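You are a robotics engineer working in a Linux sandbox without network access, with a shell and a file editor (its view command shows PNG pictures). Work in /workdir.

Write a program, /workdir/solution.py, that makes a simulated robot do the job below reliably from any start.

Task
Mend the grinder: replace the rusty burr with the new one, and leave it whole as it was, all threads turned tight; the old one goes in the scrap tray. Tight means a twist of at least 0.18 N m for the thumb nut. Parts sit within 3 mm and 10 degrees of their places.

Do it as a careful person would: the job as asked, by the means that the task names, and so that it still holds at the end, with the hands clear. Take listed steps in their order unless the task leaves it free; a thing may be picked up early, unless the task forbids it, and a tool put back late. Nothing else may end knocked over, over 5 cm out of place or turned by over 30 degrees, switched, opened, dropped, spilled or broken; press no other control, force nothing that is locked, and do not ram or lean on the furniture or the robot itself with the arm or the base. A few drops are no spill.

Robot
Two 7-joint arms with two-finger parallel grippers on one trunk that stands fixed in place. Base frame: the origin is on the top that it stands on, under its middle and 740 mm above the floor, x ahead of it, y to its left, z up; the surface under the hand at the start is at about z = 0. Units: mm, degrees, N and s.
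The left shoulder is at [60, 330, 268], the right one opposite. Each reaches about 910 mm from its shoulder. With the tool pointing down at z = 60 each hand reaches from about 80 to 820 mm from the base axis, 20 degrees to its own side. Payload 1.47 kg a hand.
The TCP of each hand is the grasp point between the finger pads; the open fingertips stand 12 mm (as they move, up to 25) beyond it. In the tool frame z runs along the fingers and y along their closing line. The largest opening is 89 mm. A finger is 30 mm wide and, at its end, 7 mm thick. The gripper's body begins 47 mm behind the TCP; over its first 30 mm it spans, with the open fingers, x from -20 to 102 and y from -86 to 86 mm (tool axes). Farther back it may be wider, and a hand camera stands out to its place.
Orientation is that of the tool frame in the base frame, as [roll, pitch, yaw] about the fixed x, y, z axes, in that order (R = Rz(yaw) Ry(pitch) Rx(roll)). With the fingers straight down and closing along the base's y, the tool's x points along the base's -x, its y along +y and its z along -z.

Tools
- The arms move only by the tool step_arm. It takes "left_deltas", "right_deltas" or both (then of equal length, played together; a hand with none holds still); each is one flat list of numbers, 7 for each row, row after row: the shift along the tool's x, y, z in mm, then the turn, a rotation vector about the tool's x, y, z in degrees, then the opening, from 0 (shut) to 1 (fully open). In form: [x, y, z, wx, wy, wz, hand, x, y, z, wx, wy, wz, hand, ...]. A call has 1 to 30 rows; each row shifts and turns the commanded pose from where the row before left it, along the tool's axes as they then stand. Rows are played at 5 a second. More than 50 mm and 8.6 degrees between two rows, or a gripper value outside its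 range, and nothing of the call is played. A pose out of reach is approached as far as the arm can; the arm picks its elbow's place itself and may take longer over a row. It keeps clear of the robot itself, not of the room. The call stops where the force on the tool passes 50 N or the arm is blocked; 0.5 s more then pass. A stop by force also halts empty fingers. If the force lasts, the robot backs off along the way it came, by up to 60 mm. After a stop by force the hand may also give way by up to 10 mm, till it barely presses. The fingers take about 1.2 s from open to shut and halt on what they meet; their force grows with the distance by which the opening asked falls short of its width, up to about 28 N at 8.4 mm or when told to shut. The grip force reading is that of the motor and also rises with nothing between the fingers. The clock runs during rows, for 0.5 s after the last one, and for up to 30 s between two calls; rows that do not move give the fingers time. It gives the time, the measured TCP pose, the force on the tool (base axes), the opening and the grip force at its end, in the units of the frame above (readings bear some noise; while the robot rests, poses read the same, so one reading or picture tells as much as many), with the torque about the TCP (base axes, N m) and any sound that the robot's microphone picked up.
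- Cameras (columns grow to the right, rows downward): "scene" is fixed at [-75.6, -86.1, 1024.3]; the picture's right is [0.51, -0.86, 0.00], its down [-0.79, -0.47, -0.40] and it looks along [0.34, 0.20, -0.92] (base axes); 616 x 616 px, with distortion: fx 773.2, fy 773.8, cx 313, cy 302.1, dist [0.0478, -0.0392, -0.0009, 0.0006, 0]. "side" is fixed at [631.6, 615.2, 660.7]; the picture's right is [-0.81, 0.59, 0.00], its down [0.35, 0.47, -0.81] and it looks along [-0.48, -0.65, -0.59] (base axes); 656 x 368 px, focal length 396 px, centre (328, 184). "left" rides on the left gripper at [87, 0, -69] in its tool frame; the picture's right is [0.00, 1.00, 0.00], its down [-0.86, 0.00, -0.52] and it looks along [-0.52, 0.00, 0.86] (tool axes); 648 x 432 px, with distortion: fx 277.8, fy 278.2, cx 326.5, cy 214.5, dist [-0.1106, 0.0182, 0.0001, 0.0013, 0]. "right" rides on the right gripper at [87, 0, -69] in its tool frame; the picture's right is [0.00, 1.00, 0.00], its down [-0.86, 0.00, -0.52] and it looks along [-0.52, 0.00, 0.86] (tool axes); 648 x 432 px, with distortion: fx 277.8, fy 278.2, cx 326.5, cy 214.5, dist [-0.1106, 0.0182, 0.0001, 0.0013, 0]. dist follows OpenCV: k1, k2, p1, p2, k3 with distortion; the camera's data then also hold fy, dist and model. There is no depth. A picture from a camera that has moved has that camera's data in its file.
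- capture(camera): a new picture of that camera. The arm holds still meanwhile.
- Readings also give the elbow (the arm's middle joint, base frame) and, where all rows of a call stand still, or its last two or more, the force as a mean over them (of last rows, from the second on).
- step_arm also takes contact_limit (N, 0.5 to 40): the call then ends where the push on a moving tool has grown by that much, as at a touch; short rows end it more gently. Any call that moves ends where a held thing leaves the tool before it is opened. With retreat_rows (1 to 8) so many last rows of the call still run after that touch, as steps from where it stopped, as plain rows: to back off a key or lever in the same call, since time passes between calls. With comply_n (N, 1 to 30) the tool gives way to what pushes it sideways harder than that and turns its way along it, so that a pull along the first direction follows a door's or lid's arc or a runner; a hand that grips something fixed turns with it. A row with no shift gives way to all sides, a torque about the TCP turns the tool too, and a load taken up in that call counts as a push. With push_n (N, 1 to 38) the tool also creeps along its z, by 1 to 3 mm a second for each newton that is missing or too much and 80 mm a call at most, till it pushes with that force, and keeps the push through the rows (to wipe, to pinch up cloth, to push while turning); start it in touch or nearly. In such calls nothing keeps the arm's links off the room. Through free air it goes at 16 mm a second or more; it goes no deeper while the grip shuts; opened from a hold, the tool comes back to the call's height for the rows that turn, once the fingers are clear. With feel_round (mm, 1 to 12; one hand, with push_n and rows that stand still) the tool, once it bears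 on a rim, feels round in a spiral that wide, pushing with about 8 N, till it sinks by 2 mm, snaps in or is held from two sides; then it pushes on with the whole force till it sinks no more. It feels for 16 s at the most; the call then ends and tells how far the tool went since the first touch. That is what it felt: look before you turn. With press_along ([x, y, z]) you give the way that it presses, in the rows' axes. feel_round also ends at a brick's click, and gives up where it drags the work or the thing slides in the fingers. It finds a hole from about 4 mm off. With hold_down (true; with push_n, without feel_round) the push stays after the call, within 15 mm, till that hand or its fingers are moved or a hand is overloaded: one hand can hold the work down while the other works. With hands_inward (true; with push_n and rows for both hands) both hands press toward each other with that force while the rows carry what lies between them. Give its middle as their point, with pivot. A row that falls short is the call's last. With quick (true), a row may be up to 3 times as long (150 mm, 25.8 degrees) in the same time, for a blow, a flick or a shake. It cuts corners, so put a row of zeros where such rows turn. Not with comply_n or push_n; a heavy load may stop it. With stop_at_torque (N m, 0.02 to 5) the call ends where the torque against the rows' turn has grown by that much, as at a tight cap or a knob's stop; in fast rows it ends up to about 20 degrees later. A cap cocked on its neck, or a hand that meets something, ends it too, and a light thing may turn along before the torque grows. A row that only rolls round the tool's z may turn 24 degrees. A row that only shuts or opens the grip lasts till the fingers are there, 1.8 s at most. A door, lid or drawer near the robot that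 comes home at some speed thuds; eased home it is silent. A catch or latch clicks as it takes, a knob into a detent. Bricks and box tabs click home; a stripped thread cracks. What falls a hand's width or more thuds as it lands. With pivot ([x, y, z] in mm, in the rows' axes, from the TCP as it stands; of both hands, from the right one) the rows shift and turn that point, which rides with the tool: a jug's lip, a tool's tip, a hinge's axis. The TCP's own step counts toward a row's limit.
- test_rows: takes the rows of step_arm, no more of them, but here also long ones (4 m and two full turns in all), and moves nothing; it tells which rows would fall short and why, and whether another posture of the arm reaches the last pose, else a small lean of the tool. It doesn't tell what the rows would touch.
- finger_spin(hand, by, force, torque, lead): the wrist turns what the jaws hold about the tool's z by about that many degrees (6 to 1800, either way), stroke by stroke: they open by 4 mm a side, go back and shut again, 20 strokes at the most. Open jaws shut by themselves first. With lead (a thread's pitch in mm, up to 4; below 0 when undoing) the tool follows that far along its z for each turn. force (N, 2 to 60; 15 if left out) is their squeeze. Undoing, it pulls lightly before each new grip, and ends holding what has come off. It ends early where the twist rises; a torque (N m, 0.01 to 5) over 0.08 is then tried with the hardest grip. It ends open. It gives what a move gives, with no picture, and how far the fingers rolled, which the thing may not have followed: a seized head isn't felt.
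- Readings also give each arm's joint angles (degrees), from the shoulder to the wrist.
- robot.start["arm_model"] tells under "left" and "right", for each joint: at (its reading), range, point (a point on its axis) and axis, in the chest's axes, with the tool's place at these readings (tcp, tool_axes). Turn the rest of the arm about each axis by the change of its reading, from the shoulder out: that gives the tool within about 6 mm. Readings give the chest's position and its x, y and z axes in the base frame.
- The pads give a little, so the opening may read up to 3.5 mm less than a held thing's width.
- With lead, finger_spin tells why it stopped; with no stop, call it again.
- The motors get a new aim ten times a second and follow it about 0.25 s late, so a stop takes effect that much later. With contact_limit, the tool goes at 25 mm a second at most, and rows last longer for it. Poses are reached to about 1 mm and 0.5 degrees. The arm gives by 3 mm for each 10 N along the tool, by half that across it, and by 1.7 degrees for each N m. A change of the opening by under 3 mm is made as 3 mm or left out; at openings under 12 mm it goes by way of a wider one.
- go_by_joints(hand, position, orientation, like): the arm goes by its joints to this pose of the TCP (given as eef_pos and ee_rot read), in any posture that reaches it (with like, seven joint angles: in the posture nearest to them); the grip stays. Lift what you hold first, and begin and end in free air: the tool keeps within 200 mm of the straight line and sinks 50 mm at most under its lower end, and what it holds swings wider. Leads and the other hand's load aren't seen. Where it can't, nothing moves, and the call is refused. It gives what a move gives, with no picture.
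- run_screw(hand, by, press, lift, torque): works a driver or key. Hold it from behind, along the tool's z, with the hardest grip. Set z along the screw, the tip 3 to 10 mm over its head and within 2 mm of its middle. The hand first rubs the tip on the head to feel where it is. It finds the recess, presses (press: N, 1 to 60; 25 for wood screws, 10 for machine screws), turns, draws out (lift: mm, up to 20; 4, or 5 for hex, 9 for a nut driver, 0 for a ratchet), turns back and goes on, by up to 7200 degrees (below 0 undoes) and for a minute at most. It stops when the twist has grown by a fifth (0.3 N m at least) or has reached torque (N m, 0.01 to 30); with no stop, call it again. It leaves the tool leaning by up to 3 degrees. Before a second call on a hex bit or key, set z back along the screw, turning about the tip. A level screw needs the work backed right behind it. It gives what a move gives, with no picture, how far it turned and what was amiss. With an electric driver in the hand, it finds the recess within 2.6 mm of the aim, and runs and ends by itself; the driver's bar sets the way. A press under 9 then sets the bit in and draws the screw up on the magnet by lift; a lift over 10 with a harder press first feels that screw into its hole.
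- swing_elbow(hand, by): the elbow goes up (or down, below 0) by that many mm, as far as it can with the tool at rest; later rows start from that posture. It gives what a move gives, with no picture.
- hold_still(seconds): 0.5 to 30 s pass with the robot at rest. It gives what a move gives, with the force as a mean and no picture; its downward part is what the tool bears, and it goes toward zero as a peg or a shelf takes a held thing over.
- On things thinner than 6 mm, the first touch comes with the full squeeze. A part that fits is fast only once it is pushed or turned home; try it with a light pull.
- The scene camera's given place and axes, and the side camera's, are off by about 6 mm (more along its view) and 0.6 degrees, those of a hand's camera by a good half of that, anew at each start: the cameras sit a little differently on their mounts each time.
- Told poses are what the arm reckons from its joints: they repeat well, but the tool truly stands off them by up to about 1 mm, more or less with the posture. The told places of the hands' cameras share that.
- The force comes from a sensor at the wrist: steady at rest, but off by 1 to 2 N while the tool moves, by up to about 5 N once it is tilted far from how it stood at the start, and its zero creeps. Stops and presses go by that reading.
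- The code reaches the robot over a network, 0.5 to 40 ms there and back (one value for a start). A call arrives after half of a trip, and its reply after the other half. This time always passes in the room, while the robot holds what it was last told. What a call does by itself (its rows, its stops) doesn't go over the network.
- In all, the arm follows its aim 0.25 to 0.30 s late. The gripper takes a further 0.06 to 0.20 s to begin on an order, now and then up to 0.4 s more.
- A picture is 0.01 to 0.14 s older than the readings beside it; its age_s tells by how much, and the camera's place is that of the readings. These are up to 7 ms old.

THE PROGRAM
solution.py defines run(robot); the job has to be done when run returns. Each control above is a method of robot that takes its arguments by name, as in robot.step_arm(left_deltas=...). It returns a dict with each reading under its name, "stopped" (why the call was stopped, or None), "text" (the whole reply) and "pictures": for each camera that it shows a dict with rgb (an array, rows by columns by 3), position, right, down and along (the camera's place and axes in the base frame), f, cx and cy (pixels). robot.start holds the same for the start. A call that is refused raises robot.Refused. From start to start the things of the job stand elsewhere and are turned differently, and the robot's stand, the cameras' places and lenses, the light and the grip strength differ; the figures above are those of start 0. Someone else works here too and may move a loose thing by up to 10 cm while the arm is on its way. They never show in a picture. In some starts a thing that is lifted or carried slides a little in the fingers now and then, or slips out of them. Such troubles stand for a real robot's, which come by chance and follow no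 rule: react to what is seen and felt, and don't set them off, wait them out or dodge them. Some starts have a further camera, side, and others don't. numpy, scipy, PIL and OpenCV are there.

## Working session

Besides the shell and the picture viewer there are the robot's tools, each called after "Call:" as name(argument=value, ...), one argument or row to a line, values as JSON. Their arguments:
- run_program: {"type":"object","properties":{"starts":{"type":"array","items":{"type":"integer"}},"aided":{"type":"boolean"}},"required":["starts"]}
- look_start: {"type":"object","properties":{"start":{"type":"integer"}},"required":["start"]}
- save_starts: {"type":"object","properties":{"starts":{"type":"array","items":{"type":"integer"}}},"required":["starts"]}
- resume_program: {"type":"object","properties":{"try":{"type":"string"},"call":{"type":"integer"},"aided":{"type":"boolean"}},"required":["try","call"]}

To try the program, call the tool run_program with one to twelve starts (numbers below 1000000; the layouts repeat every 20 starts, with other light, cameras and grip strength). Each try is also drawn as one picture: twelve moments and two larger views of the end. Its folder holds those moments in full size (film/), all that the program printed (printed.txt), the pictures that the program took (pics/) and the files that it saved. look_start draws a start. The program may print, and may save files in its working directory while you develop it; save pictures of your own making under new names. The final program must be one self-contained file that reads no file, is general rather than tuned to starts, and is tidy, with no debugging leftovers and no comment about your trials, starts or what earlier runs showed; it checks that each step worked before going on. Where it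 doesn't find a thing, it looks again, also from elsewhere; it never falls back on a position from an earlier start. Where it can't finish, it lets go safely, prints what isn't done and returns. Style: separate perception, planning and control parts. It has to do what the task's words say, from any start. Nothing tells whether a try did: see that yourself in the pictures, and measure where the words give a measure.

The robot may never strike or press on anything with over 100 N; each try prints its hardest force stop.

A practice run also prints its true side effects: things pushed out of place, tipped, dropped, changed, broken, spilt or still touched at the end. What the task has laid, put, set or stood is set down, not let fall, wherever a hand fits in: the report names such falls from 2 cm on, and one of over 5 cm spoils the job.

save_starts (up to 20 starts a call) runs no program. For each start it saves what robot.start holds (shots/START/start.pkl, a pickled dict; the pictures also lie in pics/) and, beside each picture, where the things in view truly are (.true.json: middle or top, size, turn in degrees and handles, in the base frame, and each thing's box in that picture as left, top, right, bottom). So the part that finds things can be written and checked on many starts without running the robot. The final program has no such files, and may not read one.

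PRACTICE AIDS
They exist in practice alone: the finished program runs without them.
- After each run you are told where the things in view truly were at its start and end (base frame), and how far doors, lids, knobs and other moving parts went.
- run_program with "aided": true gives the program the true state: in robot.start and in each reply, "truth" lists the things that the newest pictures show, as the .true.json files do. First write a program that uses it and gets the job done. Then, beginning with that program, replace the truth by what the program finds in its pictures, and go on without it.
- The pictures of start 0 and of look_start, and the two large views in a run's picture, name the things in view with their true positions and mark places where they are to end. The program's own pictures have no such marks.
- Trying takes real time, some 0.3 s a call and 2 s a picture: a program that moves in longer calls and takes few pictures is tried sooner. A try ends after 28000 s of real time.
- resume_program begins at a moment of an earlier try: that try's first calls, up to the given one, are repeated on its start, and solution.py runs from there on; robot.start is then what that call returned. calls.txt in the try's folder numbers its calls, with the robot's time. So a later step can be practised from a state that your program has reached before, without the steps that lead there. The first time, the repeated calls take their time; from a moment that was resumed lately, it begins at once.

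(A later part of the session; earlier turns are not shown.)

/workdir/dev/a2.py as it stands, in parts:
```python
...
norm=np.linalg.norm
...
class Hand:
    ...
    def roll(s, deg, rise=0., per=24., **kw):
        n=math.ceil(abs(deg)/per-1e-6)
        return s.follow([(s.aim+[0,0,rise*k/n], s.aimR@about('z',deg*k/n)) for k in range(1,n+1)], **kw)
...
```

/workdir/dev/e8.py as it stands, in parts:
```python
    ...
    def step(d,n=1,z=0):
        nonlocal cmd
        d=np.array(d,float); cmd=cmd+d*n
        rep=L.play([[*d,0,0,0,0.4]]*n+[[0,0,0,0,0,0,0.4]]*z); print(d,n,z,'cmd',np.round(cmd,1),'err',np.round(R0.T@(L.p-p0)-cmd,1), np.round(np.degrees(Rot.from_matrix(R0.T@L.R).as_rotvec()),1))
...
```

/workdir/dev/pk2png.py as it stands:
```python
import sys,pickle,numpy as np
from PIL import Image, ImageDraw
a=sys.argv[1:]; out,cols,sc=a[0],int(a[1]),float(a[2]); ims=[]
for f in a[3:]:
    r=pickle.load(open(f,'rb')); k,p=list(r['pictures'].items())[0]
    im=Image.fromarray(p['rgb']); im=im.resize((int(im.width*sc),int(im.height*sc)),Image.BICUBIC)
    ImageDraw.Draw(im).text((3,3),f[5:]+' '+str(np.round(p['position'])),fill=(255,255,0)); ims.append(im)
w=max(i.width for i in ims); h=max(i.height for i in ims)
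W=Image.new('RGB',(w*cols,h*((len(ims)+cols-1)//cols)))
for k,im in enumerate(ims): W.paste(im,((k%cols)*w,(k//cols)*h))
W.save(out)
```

Call:
run_program(
  starts=[8,9,10,11,12,13],
  aided=true,
)

```text
start 8: the program ran to its end; ended at 248 s after 209 calls; force stops 0; side effects: wm burr old was dropped, not set down; wm lid was dropped, not set down; wm nut was dropped, not set down; wm burr was dropped, not set down; picture: runs/023_start8/film.png
truly, at the start (base frame, mm): new burr middle [328.0, 22.0, 28.0], turned -88.0 degrees; hopper lid middle [220.0, 70.0, 132.0], turned -90.0 degrees; grinder crank middle [220.0, 29.0, 170.0], turned -90.0 degrees; thumb nut middle [220.0, 70.0, 174.0], turned -90.0 degrees; scrap tray top [270.0, -240.0, 4.0], turned -90.0 degrees; grinder leaflet middle [482.0, 28.0, 133.0], turned -93.0 degrees; scrap tray middle [270.0, -240.0, 14.0], turned -90.0 degrees; grounds drawer middle [205.0, 70.0, 24.0], slid to 0.0 (shut 0.0, open 60.0)
truly, at the end (base frame, mm): new burr middle [324.0, 69.0, 13.0], turned 178.0 degrees; hopper lid middle [281.0, 258.0, 18.0], turned 79.0 degrees; grinder crank middle [206.0, -27.0, 12.0], turned -132.0 degrees; thumb nut middle [270.0, 160.0, 10.0], turned 150.0 degrees; rusty burr middle [145.0, -244.0, 13.0], turned -94.0 degrees; scrap tray top [270.0, -240.0, 4.0], turned -90.0 degrees; grinder leaflet middle [482.0, 28.0, 133.0], turned -93.0 degrees; grounds drawer middle [205.0, 70.0, 24.0], slid to 0.0 (shut 0.0, open 60.0); scrap tray middle [270.0, -240.0, 14.0], turned -90.0 degrees; porch pitcher middle [610.0, -462.0, 69.0], turned -90.0 degrees
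truly, parts that move: grounds drawer slides from 0 (shut) to 60 (open) mm: 0 at the start, 0 to 0 on the way, 0 at the end
left twist [-150, 150]
strokes 8
DROP nut u176 -> [ 52. 101.] r114 rolled 1 z 10.0 tilt 0
DROP crank u172 -> [  -9. -104.] r104 rolled 20 z 14.0 tilt 76
DROP lid u140 -> [ 61. 188.] r198 rolled 60 z 18.0 tilt 180
DROP old u182 -> [ -75. -314.] r323 rolled 221 z 13.0 tilt 98
DROP new u122 -> [104.  -1.] r104 rolled 47 z 13.0 tilt 98

start 9: the program ran to its end; ended at 177 s after 137 calls; force stops 0; side effects: none; picture: runs/023_start9/film.png
truly, at the start (base frame, mm): new burr middle [382.0, 133.0, 28.0], turned 164.0 degrees; hopper lid middle [270.0, 120.0, 132.0], turned -90.0 degrees; grinder crank middle [270.0, 79.0, 170.0], turned -90.0 degrees; thumb nut middle [270.0, 120.0, 174.0], turned -90.0 degrees; scrap tray top [314.0, -73.0, 4.0], turned -26.0 degrees; grounds drawer middle [255.0, 120.0, 24.0], slid to 0.0 (shut 0.0, open 60.0); grinder leaflet middle [569.0, 145.0, 133.0], turned -77.0 degrees
truly, at the end (base frame, mm): new burr middle [382.0, 133.0, 28.0], turned 164.0 degrees; hopper lid middle [253.0, 145.0, 142.0], turned -155.0 degrees; grinder crank middle [272.0, -47.0, 13.0], turned -175.0 degrees; thumb nut middle [342.0, 282.0, 14.0], turned 109.0 degrees; rusty burr middle [271.0, 119.0, 94.0], turned -90.0 degrees; scrap tray top [315.0, -74.0, 4.0], turned -25.0 degrees; grounds drawer middle [255.0, 120.0, 24.0], slid to 0.0 (shut 0.0, open 60.0); scrap tray middle [315.0, -74.0, 14.0], turned -25.0 degrees; grinder leaflet middle [569.0, 145.0, 133.0], turned -77.0 degrees
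truly, parts that move: grounds drawer slides from 0 (shut) to 60 (open) mm: 0 at the start, 0 to 0 on the way, 0 at the end
left twist [-150, 150]
strokes 8
DROP nut u58 -> [ 72. 162.] r177 rolled 120 z 14.0 tilt 90
DROP crank u70 -> [   2. -167.] r167 rolled 111 z 13.0 tilt 147
DROP lid u63 -> [-17.  25.] r30 rolled 47 z 142.0 tilt 96
FAILED on grinder

start 10: the program ran to its end; ended at 240 s after 201 calls; force stops 0; side effects: none; picture: runs/023_start10/film.png
truly, at the start (base frame, mm): new burr middle [240.0, 38.0, 28.0], turned -77.0 degrees; hopper lid middle [270.0, 170.0, 132.0], turned -90.0 degrees; grinder crank middle [270.0, 129.0, 170.0], turned -90.0 degrees; thumb nut middle [270.0, 170.0, 174.0], turned -90.0 degrees; scrap tray top [320.0, -140.0, 4.0], turned -90.0 degrees; grinder leaflet middle [522.0, 264.0, 133.0], turned -107.0 degrees; grounds drawer middle [255.0, 170.0, 24.0], slid to 0.0 (shut 0.0, open 60.0); scrap tray middle [320.0, -140.0, 14.0], turned -90.0 degrees
truly, at the end (base frame, mm): new burr middle [234.0, 47.0, 13.0], turned 138.0 degrees; hopper lid middle [191.0, 270.0, 23.0], turned -9.0 degrees; grinder crank middle [316.0, 274.0, 12.0], turned -50.0 degrees; thumb nut middle [312.0, 277.0, 10.0], turned 148.0 degrees; rusty burr middle [289.0, 57.0, 28.0], turned -90.0 degrees; scrap tray top [320.0, -140.0, 4.0], turned -90.0 degrees; grounds drawer middle [255.0, 170.0, 24.0], slid to 0.0 (shut 0.0, open 60.0); scrap tray middle [320.0, -140.0, 14.0], turned -90.0 degrees; grinder leaflet middle [522.0, 264.0, 133.0], turned -107.0 degrees
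truly, parts that move: grounds drawer slides from 0 (shut) to 60 (open) mm: 0 at the start, 0 to 0 on the way, 0 at the end
left twist [-150, 150]
strokes 8
DROP nut u220 -> [ 40. 108.] r115 rolled 0 z 10.0 tilt 0
DROP crank u203 -> [ 45. 103.] r112 rolled 20 z 12.0 tilt 95
DROP lid u94 -> [-79. 100.] r127 rolled 100 z 23.0 tilt 143
DROP old u211 -> [  19. -113.] r115 rolled 1 z 28.0 tilt 0
DROP new u93 -> [ -36. -123.] r128 rolled 36 z 13.0 tilt 98

start 11: the program ran to its end; ended at 183 s after 139 calls; force stops 0; side effects: none; picture: runs/023_start11/film.png
truly, at the start (base frame, mm): new burr middle [182.0, 9.0, 28.0], turned 47.0 degrees; hopper lid middle [220.0, 170.0, 132.0], turned -90.0 degrees; grinder crank middle [220.0, 129.0, 170.0], turned -90.0 degrees; thumb nut middle [220.0, 170.0, 174.0], turned -90.0 degrees; scrap tray top [270.0, -140.0, 4.0], turned -90.0 degrees; grinder leaflet middle [489.0, 184.0, 133.0], turned -91.0 degrees; scrap tray middle [270.0, -140.0, 14.0], turned -90.0 degrees; grounds drawer middle [205.0, 170.0, 24.0], slid to 0.0 (shut 0.0, open 60.0)
truly, at the end (base frame, mm): new burr middle [182.0, 9.0, 28.0], turned 47.0 degrees; hopper lid middle [220.0, 170.0, 132.0], turned -96.0 degrees; grinder crank middle [293.0, 42.0, 20.0], turned -57.0 degrees; thumb nut middle [363.0, 8.0, 10.0], turned 5.0 degrees; scrap tray top [270.0, -140.0, 4.0], turned -90.0 degrees; grounds drawer middle [205.0, 170.0, 24.0], slid to 0.0 (shut 0.0, open 60.0); grinder leaflet middle [493.0, 184.0, 133.0], turned -90.0 degrees; scrap tray middle [270.0, -140.0, 14.0], turned -90.0 degrees
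truly, parts that move: grounds drawer slides from 0 (shut) to 60 (open) mm: 0 at the start, 0 to 0 on the way, 0 at the end
right twist [-150, 150]
strokes 8
DROP nut u31 -> [ 143. -162.] r216 rolled 187 z 10.0 tilt 153
DROP crank u225 -> [  73. -128.] r147 rolled 32 z 20.0 tilt 0
DROP lid u44 -> [0. 0.] r0 rolled 44 z 132.0 tilt 0
FAILED on grinder

start 12: the program ran to its end; ended at 187 s after 142 calls; force stops 0; side effects: none; picture: runs/023_start12/film.png
truly, at the start (base frame, mm): new burr middle [131.0, 136.0, 28.0], turned 47.0 degrees; hopper lid middle [270.0, 70.0, 132.0], turned -90.0 degrees; grinder crank middle [270.0, 29.0, 170.0], turned -90.0 degrees; thumb nut middle [270.0, 70.0, 174.0], turned -90.0 degrees; scrap tray top [320.0, -240.0, 4.0], turned -90.0 degrees; grinder leaflet middle [601.0, 120.0, 133.0], turned -102.0 degrees; scrap tray middle [320.0, -240.0, 14.0], turned -90.0 degrees
truly, at the end (base frame, mm): new burr middle [131.0, 136.0, 28.0], turned 47.0 degrees; hopper lid middle [265.0, 34.0, 151.0], turned -56.0 degrees; grinder crank middle [429.0, 160.0, 20.0], turned -112.0 degrees; thumb nut middle [266.0, 186.0, 10.0], turned 158.0 degrees; rusty burr middle [270.0, 70.0, 94.0], turned -90.0 degrees; scrap tray top [320.0, -240.0, 4.0], turned -90.0 degrees; grounds drawer middle [255.0, 70.0, 24.0], slid to 0.0 (shut 0.0, open 60.0); scrap tray middle [320.0, -240.0, 14.0], turned -90.0 degrees; grinder leaflet middle [601.0, 120.0, 133.0], turned -102.0 degrees
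truly, parts that move: grounds drawer slides from 0 (shut) to 60 (open) mm: 0 at the start, 0 to 0 on the way, 0 at the end
right twist [-150, 150]
strokes 8
DROP nut u170 -> [ -4. 116.] r116 rolled 1 z 10.0 tilt 0
DROP crank u153 -> [159.  90.] r183 rolled 78 z 20.0 tilt 0
DROP lid u91 -> [ -5. -36.] r36 rolled 61 z 151.0 tilt 48
FAILED on grinder

start 13: the program ran to its end; ended at 240 s after 199 calls; force stops 0; side effects: wm burr old was dropped, not set down; wm crank was dropped, not set down; wm burr was dropped, not set down; wm nut was dropped, not set down; picture: runs/023_start13/film.png
truly, at the start (base frame, mm): new burr middle [335.0, 76.0, 28.0], turned -46.0 degrees; hopper lid middle [220.0, 70.0, 132.0], turned -90.0 degrees; grinder crank middle [220.0, 29.0, 170.0], turned -90.0 degrees; thumb nut middle [220.0, 70.0, 174.0], turned -90.0 degrees; scrap tray top [270.0, -240.0, 4.0], turned -90.0 degrees; grinder leaflet middle [521.0, 17.0, 133.0], turned -78.0 degrees; grounds drawer middle [205.0, 70.0, 24.0], slid to 0.0 (shut 0.0, open 60.0)
truly, at the end (base frame, mm): new burr middle [345.0, 108.0, 13.0], turned 65.0 degrees; hopper lid middle [276.0, -152.0, 22.0], turned 42.0 degrees; grinder crank middle [323.0, -70.0, 14.0], turned -84.0 degrees; thumb nut middle [362.0, -109.0, 14.0], turned -141.0 degrees; rusty burr middle [248.0, -114.0, 21.0], turned -30.0 degrees; scrap tray top [270.0, -243.0, 4.0], turned -90.0 degrees; grinder leaflet middle [521.0, 17.0, 133.0], turned -78.0 degrees; grounds drawer middle [205.0, 70.0, 24.0], slid to 0.0 (shut 0.0, open 60.0); porch pitcher middle [610.0, -462.0, 69.0], turned -90.0 degrees; scrap tray middle [270.0, -243.0, 14.0], turned -90.0 degrees
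truly, parts that move: grounds drawer slides from 0 (shut) to 60 (open) mm: 0 at the start, 0 to 0 on the way, 0 at the end
left twist [-150, 150]
strokes 8
DROP nut u35 -> [ 141. -179.] r228 rolled 193 z 14.0 tilt 90
DROP crank u167 -> [  86. -136.] r161 rolled 116 z 12.0 tilt 90
DROP lid u93 -> [  52. -187.] r194 rolled 139 z 19.0 tilt 175
DROP old u107 -> [  28. -184.] r186 rolled 79 z 21.0 tilt 82
DROP new u93 -> [125.  38.] r131 rolled 46 z 13.0 tilt 98
```

```bash
cd /workdir; cat > dev/crop.py <<'E'
import sys,pickle,numpy as np,cv2
from PIL import Image, ImageDraw
N={'nut':'thumb nut','crank':'grinder crank','lid':'hopper lid','old':'rusty burr','new':'new burr'}
a=sys.argv[1:]; out,cols,half=a[0],int(a[1]),float(a[2]); ims=[]
for f in a[3:]:
    r=pickle.load(open(f,'rb')); k,p=list(r['pictures'].items())[0]; part=f[:-4].split('_')[-1]
    t=r['all'][N[part]]; d=np.array(t['centre'])-p['position']; z=d@p['along']; x,y=d@p['right']/z,d@p['down']/z
    q=1+p['dist'][0]*(x*x+y*y)+p['dist'][1]*(x*x+y*y)**2; u,v=p['cx']+p['f']*x*q,p['cy']+p['f']*y*q; h=half*{'nut':.5,'old':.8,'new':.8}.get(part,1.2)*p['f']/z
    im=Image.fromarray(p['rgb']).crop((int(u-h),int(v-h),int(u+h),int(v+h))).resize((300,300),Image.BICUBIC)
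    ImageDraw.Draw(im).text((3,3),f[9:]+' t%d'%t['tilt'],fill=(255,255,0)); ims.append(im)
W=Image.new('RGB',(300*cols,300*((len(ims)+cols-1)//cols)))
for k,im in enumerate(ims): W.paste(im,((k%cols)*300,(k//cols)*300))
W.save(out)
E
python dev/crop.py tmp/a.png 6 60 $(for s in 8 9 10 11 12 13; do for k in nut crank lid old new; do ls runs/023_start$s/*lost_$k.pkl 2>/dev/null | tail -1; done; done) $(for s in 8 10; do for k in lid crank new;  do ls runs/023_start$s/*lost_$k.pkl | tail -2 | head -1; done; done)
```

```text
(no output)
```

View /workdir/tmp/a.png

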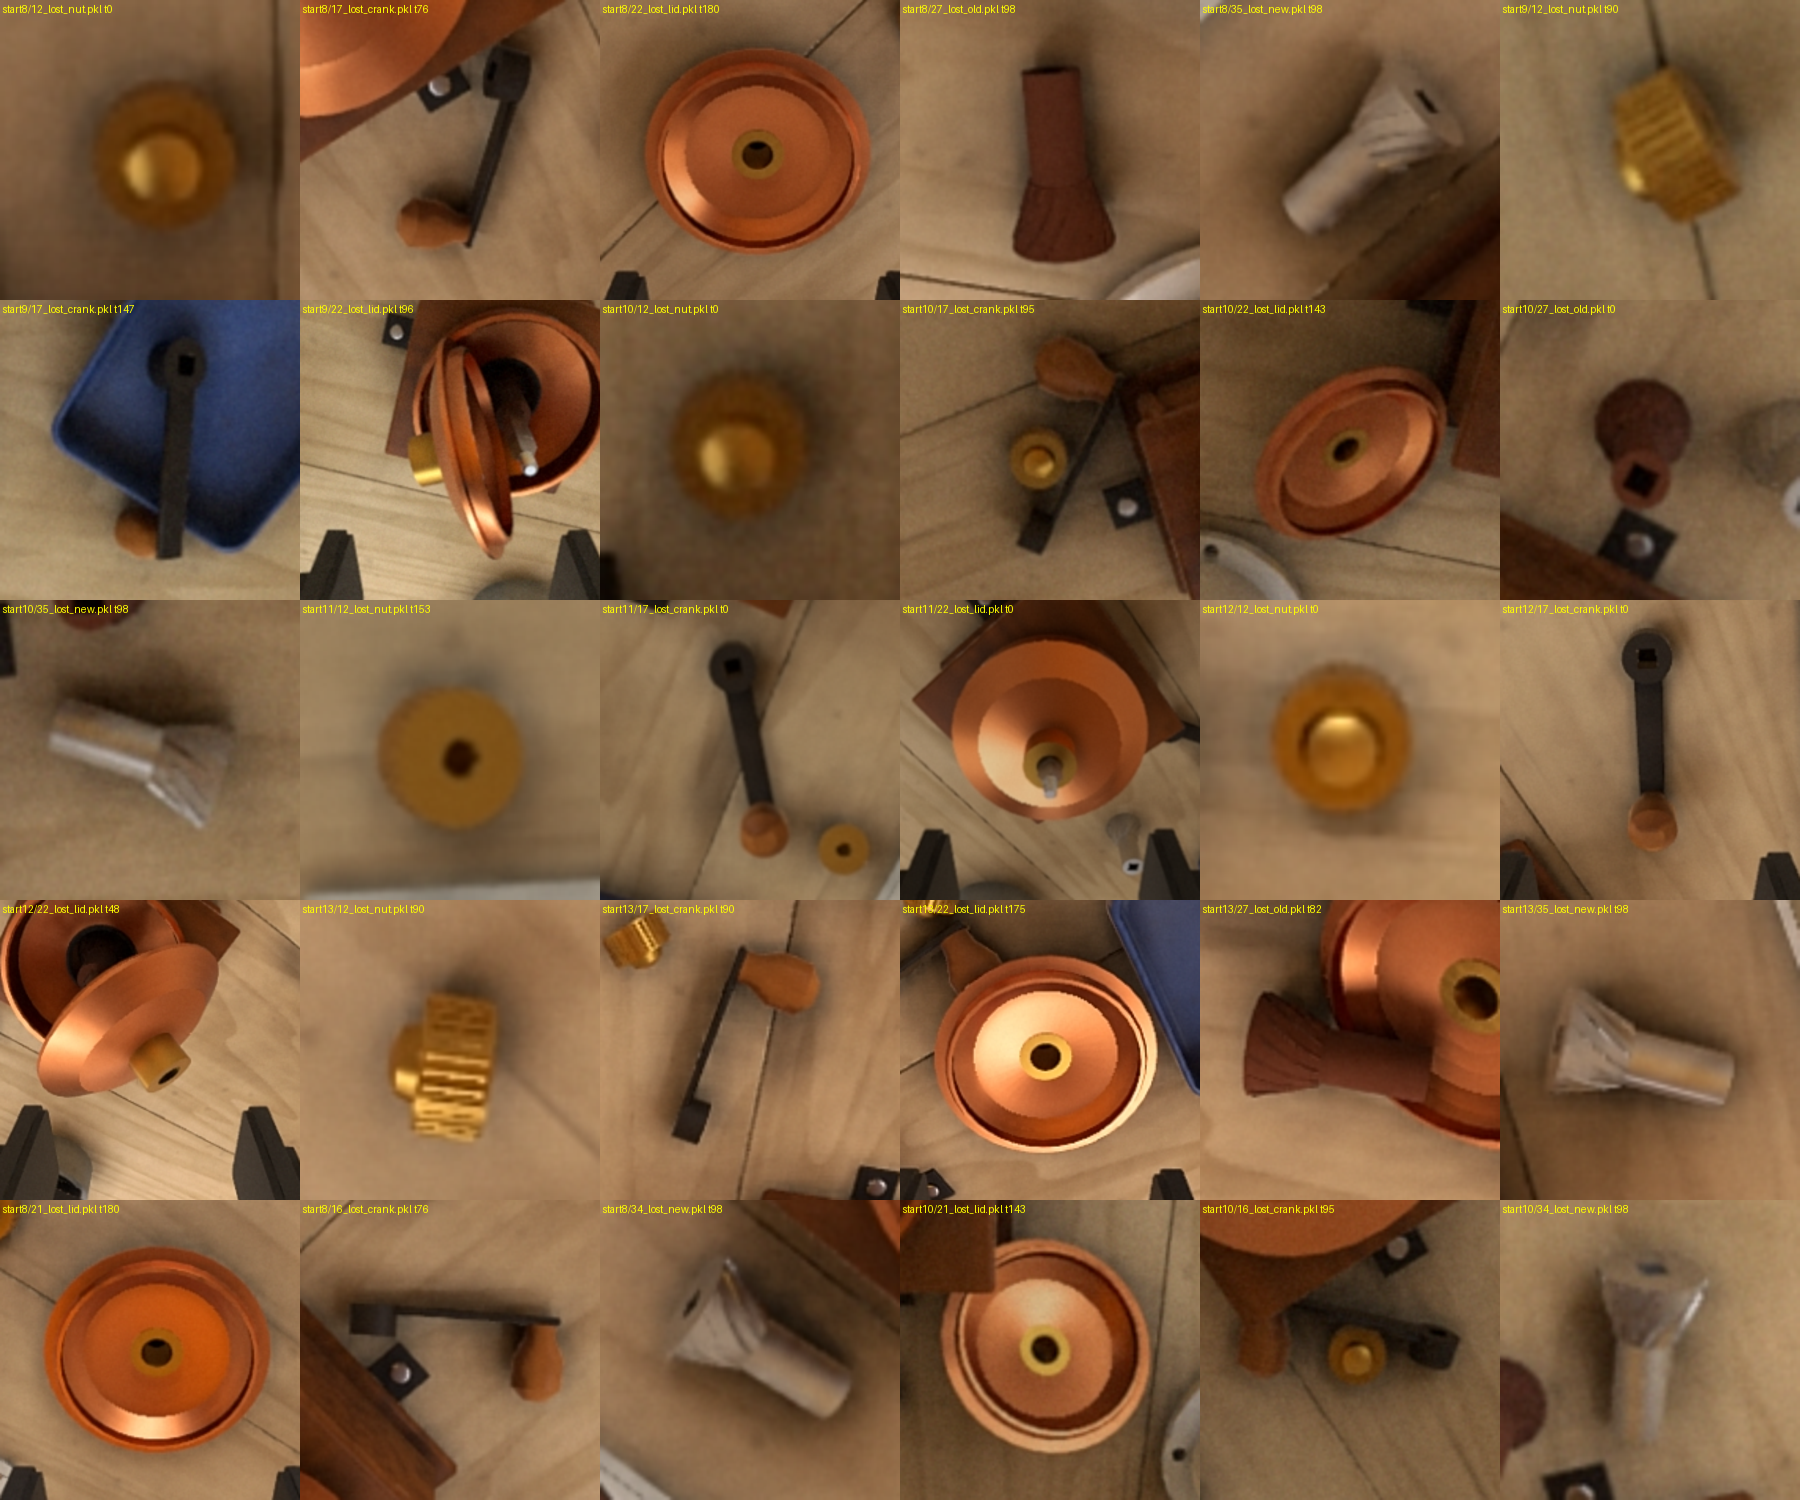

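```bash
cd /workdir; python dev/pk2png.py tmp/a.png 2 1.45 runs/006_start0/a10.pkl runs/003_start0/s1.pkl runs/017_start3/09_lost.pkl runs/016_start0/22_lost.pkl; ls runs/021_start7/; python - <<'E'
import pickle
for f in ['runs/003_start0/s1.pkl','runs/006_start0/a17.pkl','runs/006_start0/a18.pkl','runs/006_start0/a19.pkl','runs/007_start0/c4.pkl','runs/007_start0/c5.pkl','runs/007_start0/c6.pkl','runs/007_start0/c11.pkl']:
    r=pickle.load(open(f,'rb')); k,p=list(r['pictures'].items())[0]; print(f,k,p['position'],p['along'])
E
```

```text
01_parked.pkl
01_scene.pkl
02_parked.pkl
03_survey.pkl
04_survey.pkl
05_cal.pkl
06_cal.pkl
07_cal.pkl
08_cal.pkl
09_lift_nut.pkl
10_set_nut.pkl
11_see_crank.pkl
12_lift_crank.pkl
13_set_crank.pkl
14_see_lid.pkl
15_lift_lid.pkl
16_set_lid.pkl
17_see_old.pkl
18_lift_old.pkl
19_set_old.pkl
20_far_new.pkl
21_hover_new.pkl
22_picked_new.pkl
23_over_new.pkl
24_fitted_new.pkl
25_far_lid.pkl
26_hover_lid.pkl
27_picked_lid.pkl
28_over_lid.pkl
29_fitted_lid.pkl
30_far_crank.pkl
31_hover_crank.pkl
32_picked_crank.pkl
33_over_crank.pkl
34_fitted_crank.pkl
35_far_nut.pkl
36_hover_nut.pkl
37_picked_nut.pkl
38_over_nut.pkl
39_done.pkl
calls.txt
film
film.png
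pics
printed.txt
solution.py
runs/003_start0/s1.pkl left [ 89.7 120.  221.1] [ 0.9484 -0.0033 -0.317 ]
runs/006_start0/a17.pkl left [130.  303.5 305.4] [ 0.7542 -0.004  -0.6566]
runs/006_start0/a18.pkl left [183.5 120.  264.9] [ 5.189e-01  5.000e-04 -8.549e-01]
runs/006_start0/a19.pkl left [243.3 118.7 265. ] [ 0.5167 -0.0011 -0.8562]
runs/007_start0/c4.pkl left [ 164.  -123.6  142.1] [ 0.5202 -0.0057 -0.854 ]
runs/007_start0/c5.pkl left [ 164.  -122.3  199.9] [ 0.5204 -0.0059 -0.8539]
runs/007_start0/c6.pkl left [213.4 120.5 274.3] [ 0.5193 -0.0043 -0.8546]
runs/007_start0/c11.pkl left [183.  117.9 319.4] [ 0.5223  0.0053 -0.8527]
```

View /workdir/tmp/a.png

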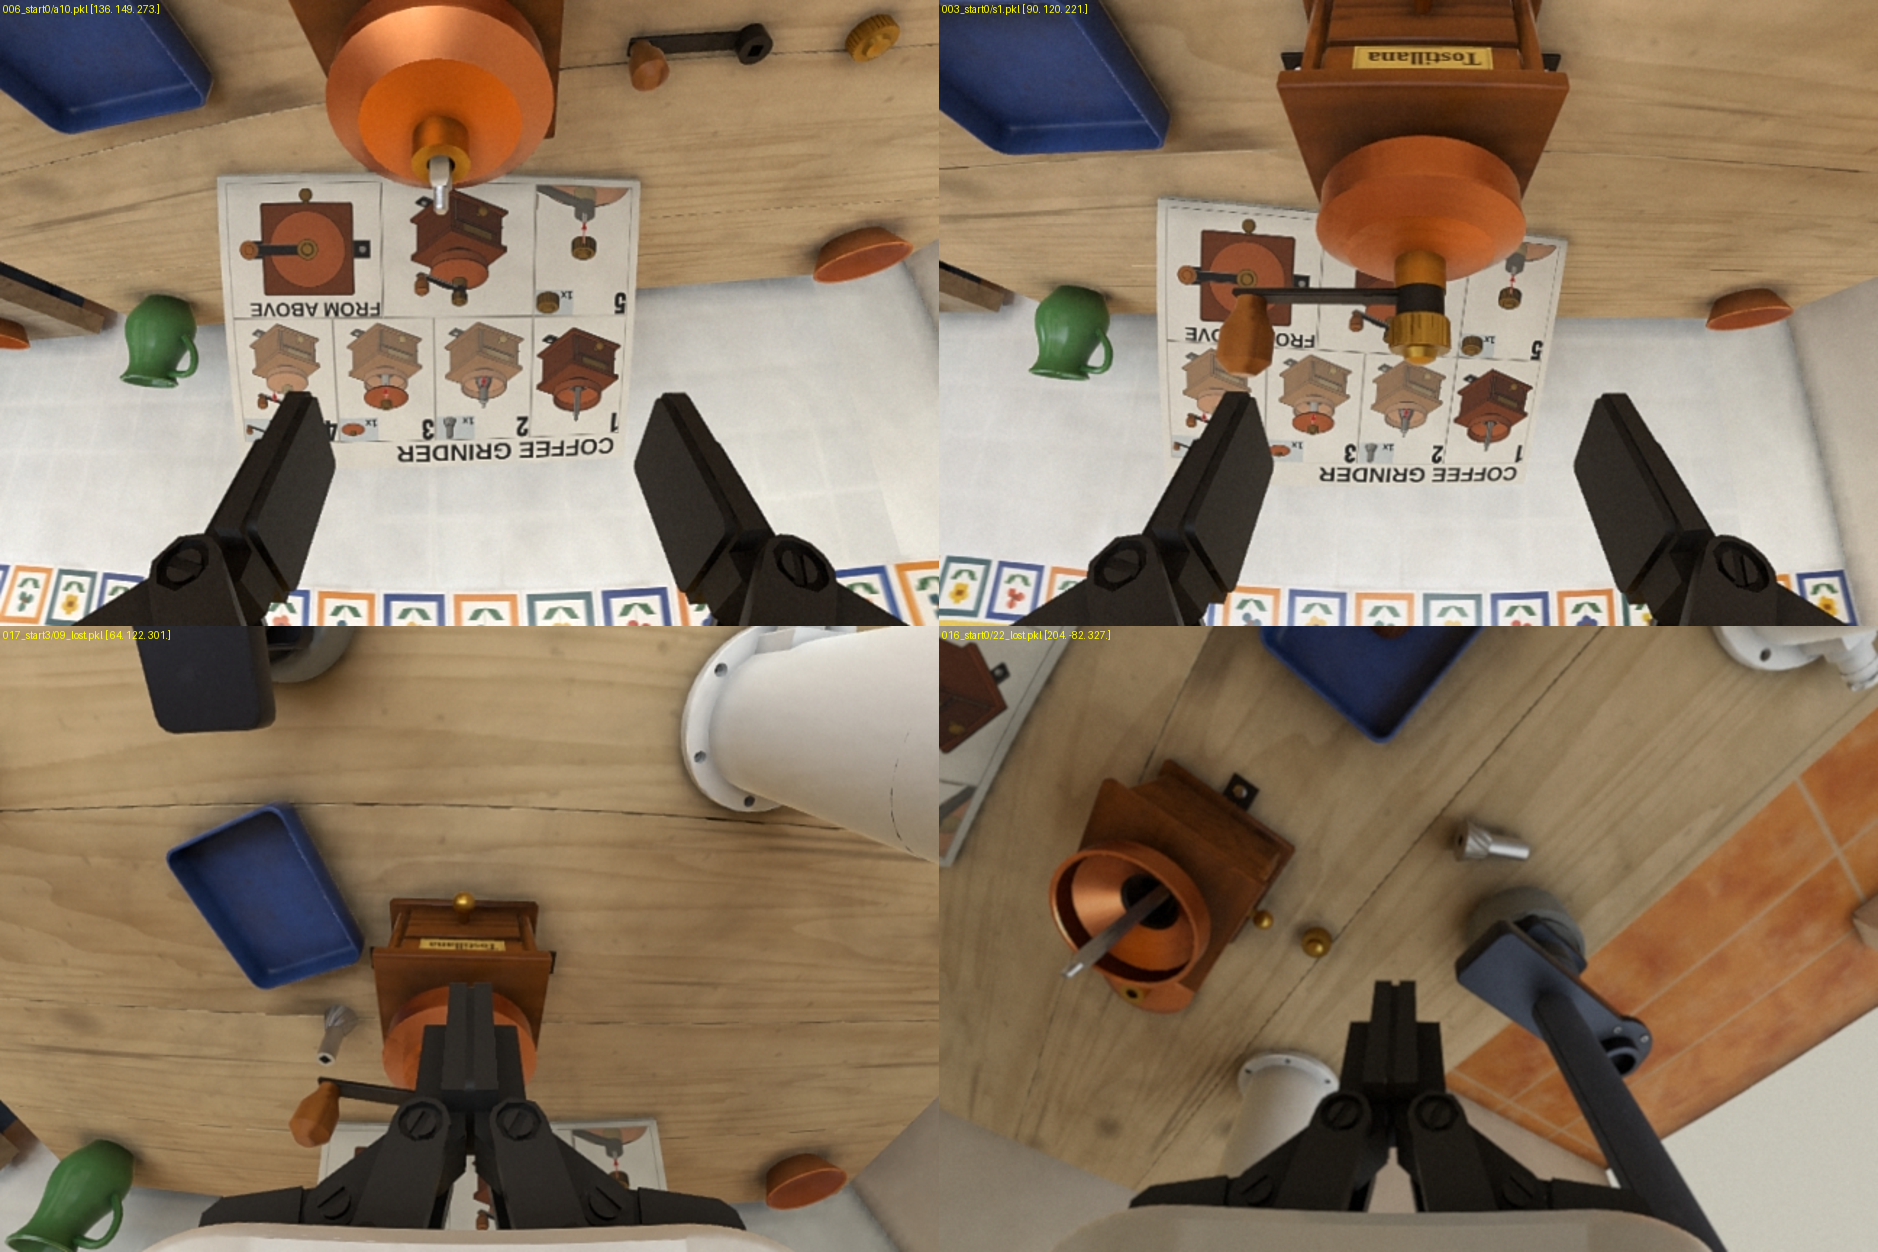

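```bash
mkdir -p /workdir/src; cd /workdir; cat > src/g0.py <<'E'
import math
import re
from dataclasses import dataclass

import cv2
import numpy as np
from numpy.linalg import inv, norm
from scipy import ndimage
from scipy.spatial.transform import Rotation

UP = np.array([0.0, 0.0, 1.0])


def wrap(angle, period=360.0):
    return (angle + period / 2) % period - period / 2


def heading(angle):
    return np.array([math.cos(math.radians(angle)), math.sin(math.radians(angle)), 0.0])


def bearing(vector):
    return math.degrees(math.atan2(vector[1], vector[0]))


def unit(vectors):
    return vectors / np.maximum(norm(vectors, axis=-1, keepdims=True), 1e-9)


def turn(axis, angle):
    return Rotation.from_rotvec(np.asarray(axis, float) * angle, degrees=True).as_matrix()


def frame(at=(0, 0, 0), axes=np.eye(3)):
    pose = np.eye(4)
    pose[:3, :3], pose[:3, 3] = axes, at
    return pose


def apply(pose, points):
    return points @ pose[:3, :3].T + pose[:3, 3]


def nudge(step):
    """The small motion of a shift (mm) and a rotation vector (degrees)."""
    return frame(step[:3], turn(step[3:], 1.0))


def tilt_of(pose):
    return math.degrees(math.acos(np.clip(pose[2, 2], -1, 1)))
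E
cat > src/s0.py <<'E'
class Shape:
    """A rigid thing made of turned solids and boxes, as voxels, surface points and edges.

    lathes: (colour, centre, profile); the profile's (radius, height) points go round it anticlockwise.
    boxes: (colour, lowest corner, highest corner).
    """

    def __init__(self, lathes=(), boxes=(), voxels=True):
        self.lathes = [(c, np.array(at, float), np.array(p, float)) for c, at, p in lathes]
        self.boxes = [(c, np.array(lo, float), np.array(hi, float)) for c, lo, hi in boxes]
        spans = [(lo, hi) for _, lo, hi in self.boxes]
        for _, at, profile in self.lathes:
            r, z = profile[:, 0].max(), profile[:, 1]
            spans.append((at + [-r, -r, z.min()], at + [r, r, z.max()]))
        low, high = np.min(spans, (0, 1)), np.max(spans, (0, 1))
        self.middle, self.size = (low + high) / 2, norm(high - low)
        self.spacing = self.size / 45
        if voxels: self._fill(np.floor(low) - 2, np.ceil(high) + 2)
        self._trace()

    def _fill(self, low, high):
        x, y, z = np.ix_(*[np.arange(a, b) + 0.5 for a, b in zip(low, high)])
        labels = np.zeros((x.size, y.size, z.size), np.uint8)
        for colour, at, profile in self.lathes:
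            section = np.zeros((4 * z.size, 4 * (x.size + y.size)), np.uint8)
            cv2.fillPoly(section, [np.int32(4 * (profile + [0, at[2] - low[2]]))], 1)
            labels[section[np.int32(4 * (z - low[2])), np.int32(4 * np.hypot(x - at[0], y - at[1]))] > 0] = colour
        for colour, lo, hi in self.boxes:
            labels[(x > lo[0]) & (x < hi[0]) & (y > lo[1]) & (y < hi[1]) & (z > lo[2]) & (z < hi[2])] = colour
        self.corner, self.core = low, ndimage.binary_erosion(labels > 0)
        cells = np.argwhere((labels > 0) & ~self.core)
        cells = np.random.default_rng(0).permutation(cells)
        self.skin, self.colours = cells + low + 0.5, labels[tuple(cells.T)]

    def _trace(self):
        """Rows of a point on a sharp edge, the edge's direction and the normals of its two faces."""
        rows = []
        for _, at, profile in self.lathes:
            sides = unit(np.diff(profile, axis=0))
            for (r, z), before, after in zip(profile[1:], sides, sides[1:]):
                for angle in np.linspace(0, 360, int(6.3 * r / self.spacing), endpoint=False):
                    out = heading(angle)
                    rows.append([at + r * out + z * UP, np.cross(UP, out),
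                                 before[1] * out - before[0] * UP, after[1] * out - after[0] * UP])
        for _, lo, hi in self.boxes:
            for k in range(3):
                along, a, b = np.roll(np.eye(3), -k, axis=0)
                count = int((hi - lo)[k] / self.spacing)
                for p, q in ((a, b), (a, -b), (-a, b), (-a, -b)):
                    for s in (np.arange(count) + 0.5) / max(count, 1) * 2 - 1:
                        rows.append([(lo + hi) / 2 + (hi - lo) / 2 * (p + q + s * along), along, p, q])
        self.edges = np.array(rows)

    def _limbs(self, eye):
        """Where lines of sight graze the turned solids."""
        points, tangents = [], []
        for _, at, profile in self.lathes:
            off = eye - at
            for (r0, z0), (r1, z1) in zip(profile, profile[1:]):
                cosine = (r0 + (r1 - r0) * (off[2] - z0) / (z1 - z0)) / (norm(off[:2]) + 1e-6) if z1 > z0 else 2
                count = round(math.hypot(r1 - r0, z1 - z0) / self.spacing)
                for sign in (1, -1) if abs(cosine) < 1 else ():
                    out = heading(bearing(off) + sign * math.degrees(math.acos(cosine)))
                    side = (r1 - r0) * out + (z1 - z0) * UP
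                    points += [at + r0 * out + z0 * UP + side * (k + 0.5) / count for k in range(count)]
                    tangents += [unit(side)] * count
        return np.reshape(points, (-1, 3)), np.reshape(tangents, (-1, 3))

    def hides(self, points, eye):
        """Whether the shape lies between each point and the eye, all in its own frame."""
        steps = np.arange(1.5, self.size, 1.5)[:, None, None]
        cells = np.int32(points - self.corner + steps * unit(eye - points))
        return self.core.flat[np.ravel_multi_index(cells.T, self.core.shape, mode='clip')].any(1)

    def outline(self, eye):
        """Points, directions and weights of the edges seen from the eye; silhouettes weigh most."""
        facing = (np.einsum('nkd,nd->nk', self.edges[:, 2:], eye - self.edges[:, 0]) > 0).sum(1)
        limbs, along = self._limbs(eye)
        points = np.vstack([self.edges[facing > 0, 0], limbs])
        tangents = np.vstack([self.edges[facing > 0, 1], along])
        weights = np.r_[np.where(facing[facing > 0] == 1, 1.0, 0.4), np.ones(len(limbs))]
        seen = ~self.hides(points, eye)
        return points[seen], tangents[seen], weights[seen]
E
cat > dev/eng0.py <<'E'
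exec(open('/workdir/src/g0.py').read()); exec(open('/workdir/src/s0.py').read())
import pickle,glob
from PIL import Image
class Picture:
    def __init__(s,shot,mount=None):
        s.rgb=shot['rgb']; s.told=frame(shot['position'],np.column_stack([shot['right'],shot['down'],shot['along']])); s.mount=np.eye(4) if mount is None else mount
        s.f=np.array([shot['f'],shot.get('fy',shot['f'])]); s.c=np.array([shot['cx'],shot['cy']]); s.dist=shot.get('dist',[0]*5)
        s.tone=cv2.GaussianBlur(np.log(s.rgb.astype(np.float32)+15),(0,0),0.7)
    @property
    def pose(s): return s.told@s.mount
    def project(s,P,mount=None):
        q=apply(inv(s.pose if mount is None else s.told@mount),P); z=np.maximum(q[...,2],1); x,y=q[...,0]/z,q[...,1]/z; r=np.minimum(x*x+y*y,9); k1,k2,p1,p2,k3=s.dist
        k=1+r*(k1+r*(k2+r*k3))
        return np.stack([x*k+2*p1*x*y+p2*(r+2*x*x),y*k+p1*(r+2*y*y)+2*p2*x*y],-1)*s.f+s.c
def sample(img,uv): return cv2.remap(img,np.float32(uv),None,cv2.INTER_LINEAR,borderMode=cv2.BORDER_REPLICATE)
def match(pic,shape,pose,sig):
    eye=apply(inv(pose),pic.pose[:3,3]); P,T,W=shape.outline(eye)
    uv=pic.project(apply(pose,P)); t=unit(pic.project(apply(pose,P+.1*T))-uv); n=np.c_[-t[:,1],t[:,0]]
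    ok=(uv>4).all(1)&(uv<np.array(pic.rgb.shape[1::-1])-4).all(1); P,W,uv,n=P[ok],W[ok],uv[ok],n[ok]
    if not len(P): return None
    s=np.arange(-2.5*sig-1.5,2.5*sig+1.6,.5); prof=sample(pic.tone,uv[:,None]+s[:,None]*n[:,None])
    g=norm(prof[:,2:]-prof[:,:-2],axis=2); s=s[1:-1]
    peak=(g[:,1:-1]>=g[:,2:])&(g[:,1:-1]>g[:,:-2]); val=peak*np.sqrt(g[:,1:-1])*np.exp(-s[1:-1]**2/2/sig**2); j=val.argmax(1)+1; i=np.arange(len(P))
    a,b,c=g[i,j-1],g[i,j],g[i,j+1]; off=s[j]+.25*(a-c)/np.minimum(a-2*b+c,-1e-6); st=np.where(val.max(1)>0,b*b/(b*b+.1**2),0)
    return P,uv+off[:,None].clip(-50,50)*n,n,W*st,off,W
def fit(shape,pose,pics,slack,sigs=(6,4,3,2,1.5,1,1),mount=False):
    total=np.zeros(12); prior=np.r_[slack,[4,4,4,.5,.5,.5] if mount else [1e-4]*6]
    for sig in sigs:
        M=[(p,match(p,shape,pose,sig)) for p in pics]; M=[(p,m) for p,m in M if m]
        def moved(d): c=frame(apply(pose,shape.middle)); return c@nudge(d[:6])@inv(c)@pose
        def res(d): return np.concatenate([((p.project(apply(moved(d),m[0]),p.mount@nudge(d[6:]))-m[1])*m[2]).sum(1) for p,m in M])
        r0=res(np.zeros(12)); J=np.array([(res(e*.01)-r0)/.01 for e in np.eye(12)]).T; w0=np.concatenate([m[3] for p,m in M]); d=np.zeros(12)
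        for _ in range(4):
            w=w0/(1+((r0+J@d)/(sig/2))**2)/(sig*1.5)**2
            d=-np.linalg.solve(J.T@(w[:,None]*J)+np.diag(prior**-2.),J.T@(w*r0)+total/prior**2)
        total+=d; pose=moved(d)
        if mount:
            m=pics[0].mount@nudge(d[6:])
            for p in pics: p.mount=m
    q=sum((m[3]*np.exp(-(m[4]/1.2)**2/2)).sum() for p,m in M)/sum(m[5].sum() for p,m in M)
    return pose,q
def load(f,mount=None):
    r=pickle.load(open(f,'rb')); k,p=list(r['pictures'].items())[0]; P=Picture(p,mount); P.rep=r; P.cam=k; P.name=f; return P
def overlay(pic,items,size=600,pad=1.15):
    uvs=[];ws=[]
    for shape,pose in items:
        P,T,W=shape.outline(apply(inv(pose),pic.pose[:3,3])); uvs.append(pic.project(apply(pose,P))); ws.append(W)
    uv=np.vstack(uvs); W=np.concatenate(ws); c=(uv.max(0)+uv.min(0))/2; h=min((uv.max(0)-uv.min(0)).max()/2*pad+3,400); k=size/2/h
    A=np.array([[k,0,size/2-k*c[0]],[0,k,size/2-k*c[1]]]); im=cv2.warpAffine(pic.rgb,A,(size,size),flags=cv2.INTER_CUBIC); im=np.uint8(255*(im/255.)**.8)
    for q,w in zip(uv*k+A[:,2],W): cv2.circle(im,tuple(np.int32(q*16).tolist()),20,(0,255,0) if w==1 else (0,200,255),-1,cv2.LINE_AA,4)
    cv2.putText(im,pic.name[5:],(3,12),0,.4,(255,255,0),1); return im
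def sheet(ims,cols,out):
    ims=list(ims)+[np.zeros_like(ims[0])]*(-len(ims)%cols); Image.fromarray(np.vstack([np.hstack(ims[i:i+cols]) for i in range(0,len(ims),cols)])).save(out)
E
cat > dev/t1.py <<'E'
exec(open('/workdir/dev/eng0.py').read())
def lift(L,z): return [(c,np.add(a,[0,0,z]),p) for c,a,p in L]
NUT=[(1,(0,0,0),[(0,0),(13.5,0),(13.5,14),(7.5,14),(7,17.5),(4,19.6),(0,20)])]
LID=[(2,(0,0,0),[(0,0),(50,0),(50,2),(36,12),(12.5,18),(12.5,36),(0,36)])]
CR=[(3,(0,0,0),[(0,0),(11,0),(11,14),(0,14)]),(4,(80,0,0),[(0,4),(6,4),(9,14),(12.5,24),(11.5,34),(6,40),(0,40)])]
CB=[(3,(5,-6,0),(86,6,4))]
HOP=[(2,(0,0,0),[(0,86),(27,86),(50,104),(50,114),(0,114)])]
BOX=[(5,(-58,-58,78),(58,58,86)),(5,(-50,-50,8),(50,50,78)),(5,(-56,-56,0),(56,56,8))]
G=Shape(HOP+lift(LID,114)+lift(CR,150)+lift(NUT,164),BOX+[(c,np.add(a,[0,0,150]),np.add(b,[0,0,150])) for c,a,b in CB])
pics=[load(f) for f in sorted(glob.glob('runs/021_start7/0[4-8]*.pkl'))]
pose=frame((270,70,0),turn(UP,-90))
pose,q=fit(G,pose,pics,[5,5,.01,.01,.01,3],sigs=(10,8,6,4,3,2,1.5,1,1),mount=True); print(pose.round(2),q,pics[0].mount.round(4))
p0=[load('runs/002_start0/g%d.pkl'%i) for i in (1,2,3)]+[load('runs/003_start0/s1.pkl')]
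pose0,q=fit(G,frame((270,120,0),turn(UP,-90)),p0,[.1,.1,.01,.01,.01,.1],sigs=(10,8,6,4,3,2,1.5,1,1),mount=True); print(q,p0[0].mount.round(4))
sheet([overlay(p,[(G,pose)]) for p in pics[1:]]+[overlay(p,[(G,pose0)]) for p in p0[2:]],3,'tmp/a.png')
E
time python dev/t1.py
```

```text
[[ -0.     1.    -0.   270.46]
 [ -1.    -0.     0.    69.38]
 [  0.     0.     1.     0.  ]
 [  0.     0.     0.     1.  ]] 0.550012579038911 [[ 1.0000e+00 -2.3000e-03  3.2000e-03 -8.7530e-01]
 [ 2.3000e-03  1.0000e+00  6.0000e-03 -3.7510e+00]
 [-3.2000e-03 -6.0000e-03  1.0000e+00  9.5147e+00]
 [ 0.0000e+00  0.0000e+00  0.0000e+00  1.0000e+00]]
0.5280472829033886 [[ 1.0000e+00  1.0000e-03  1.0000e-03 -3.1805e+00]
 [-1.0000e-03  1.0000e+00  2.4000e-03 -1.6990e+00]
 [-1.0000e-03 -2.4000e-03  1.0000e+00  5.6209e+00]
 [ 0.0000e+00  0.0000e+00  0.0000e+00  1.0000e+00]]
real	0m2.204s
user	0m2.159s
sys	0m0.162s
```

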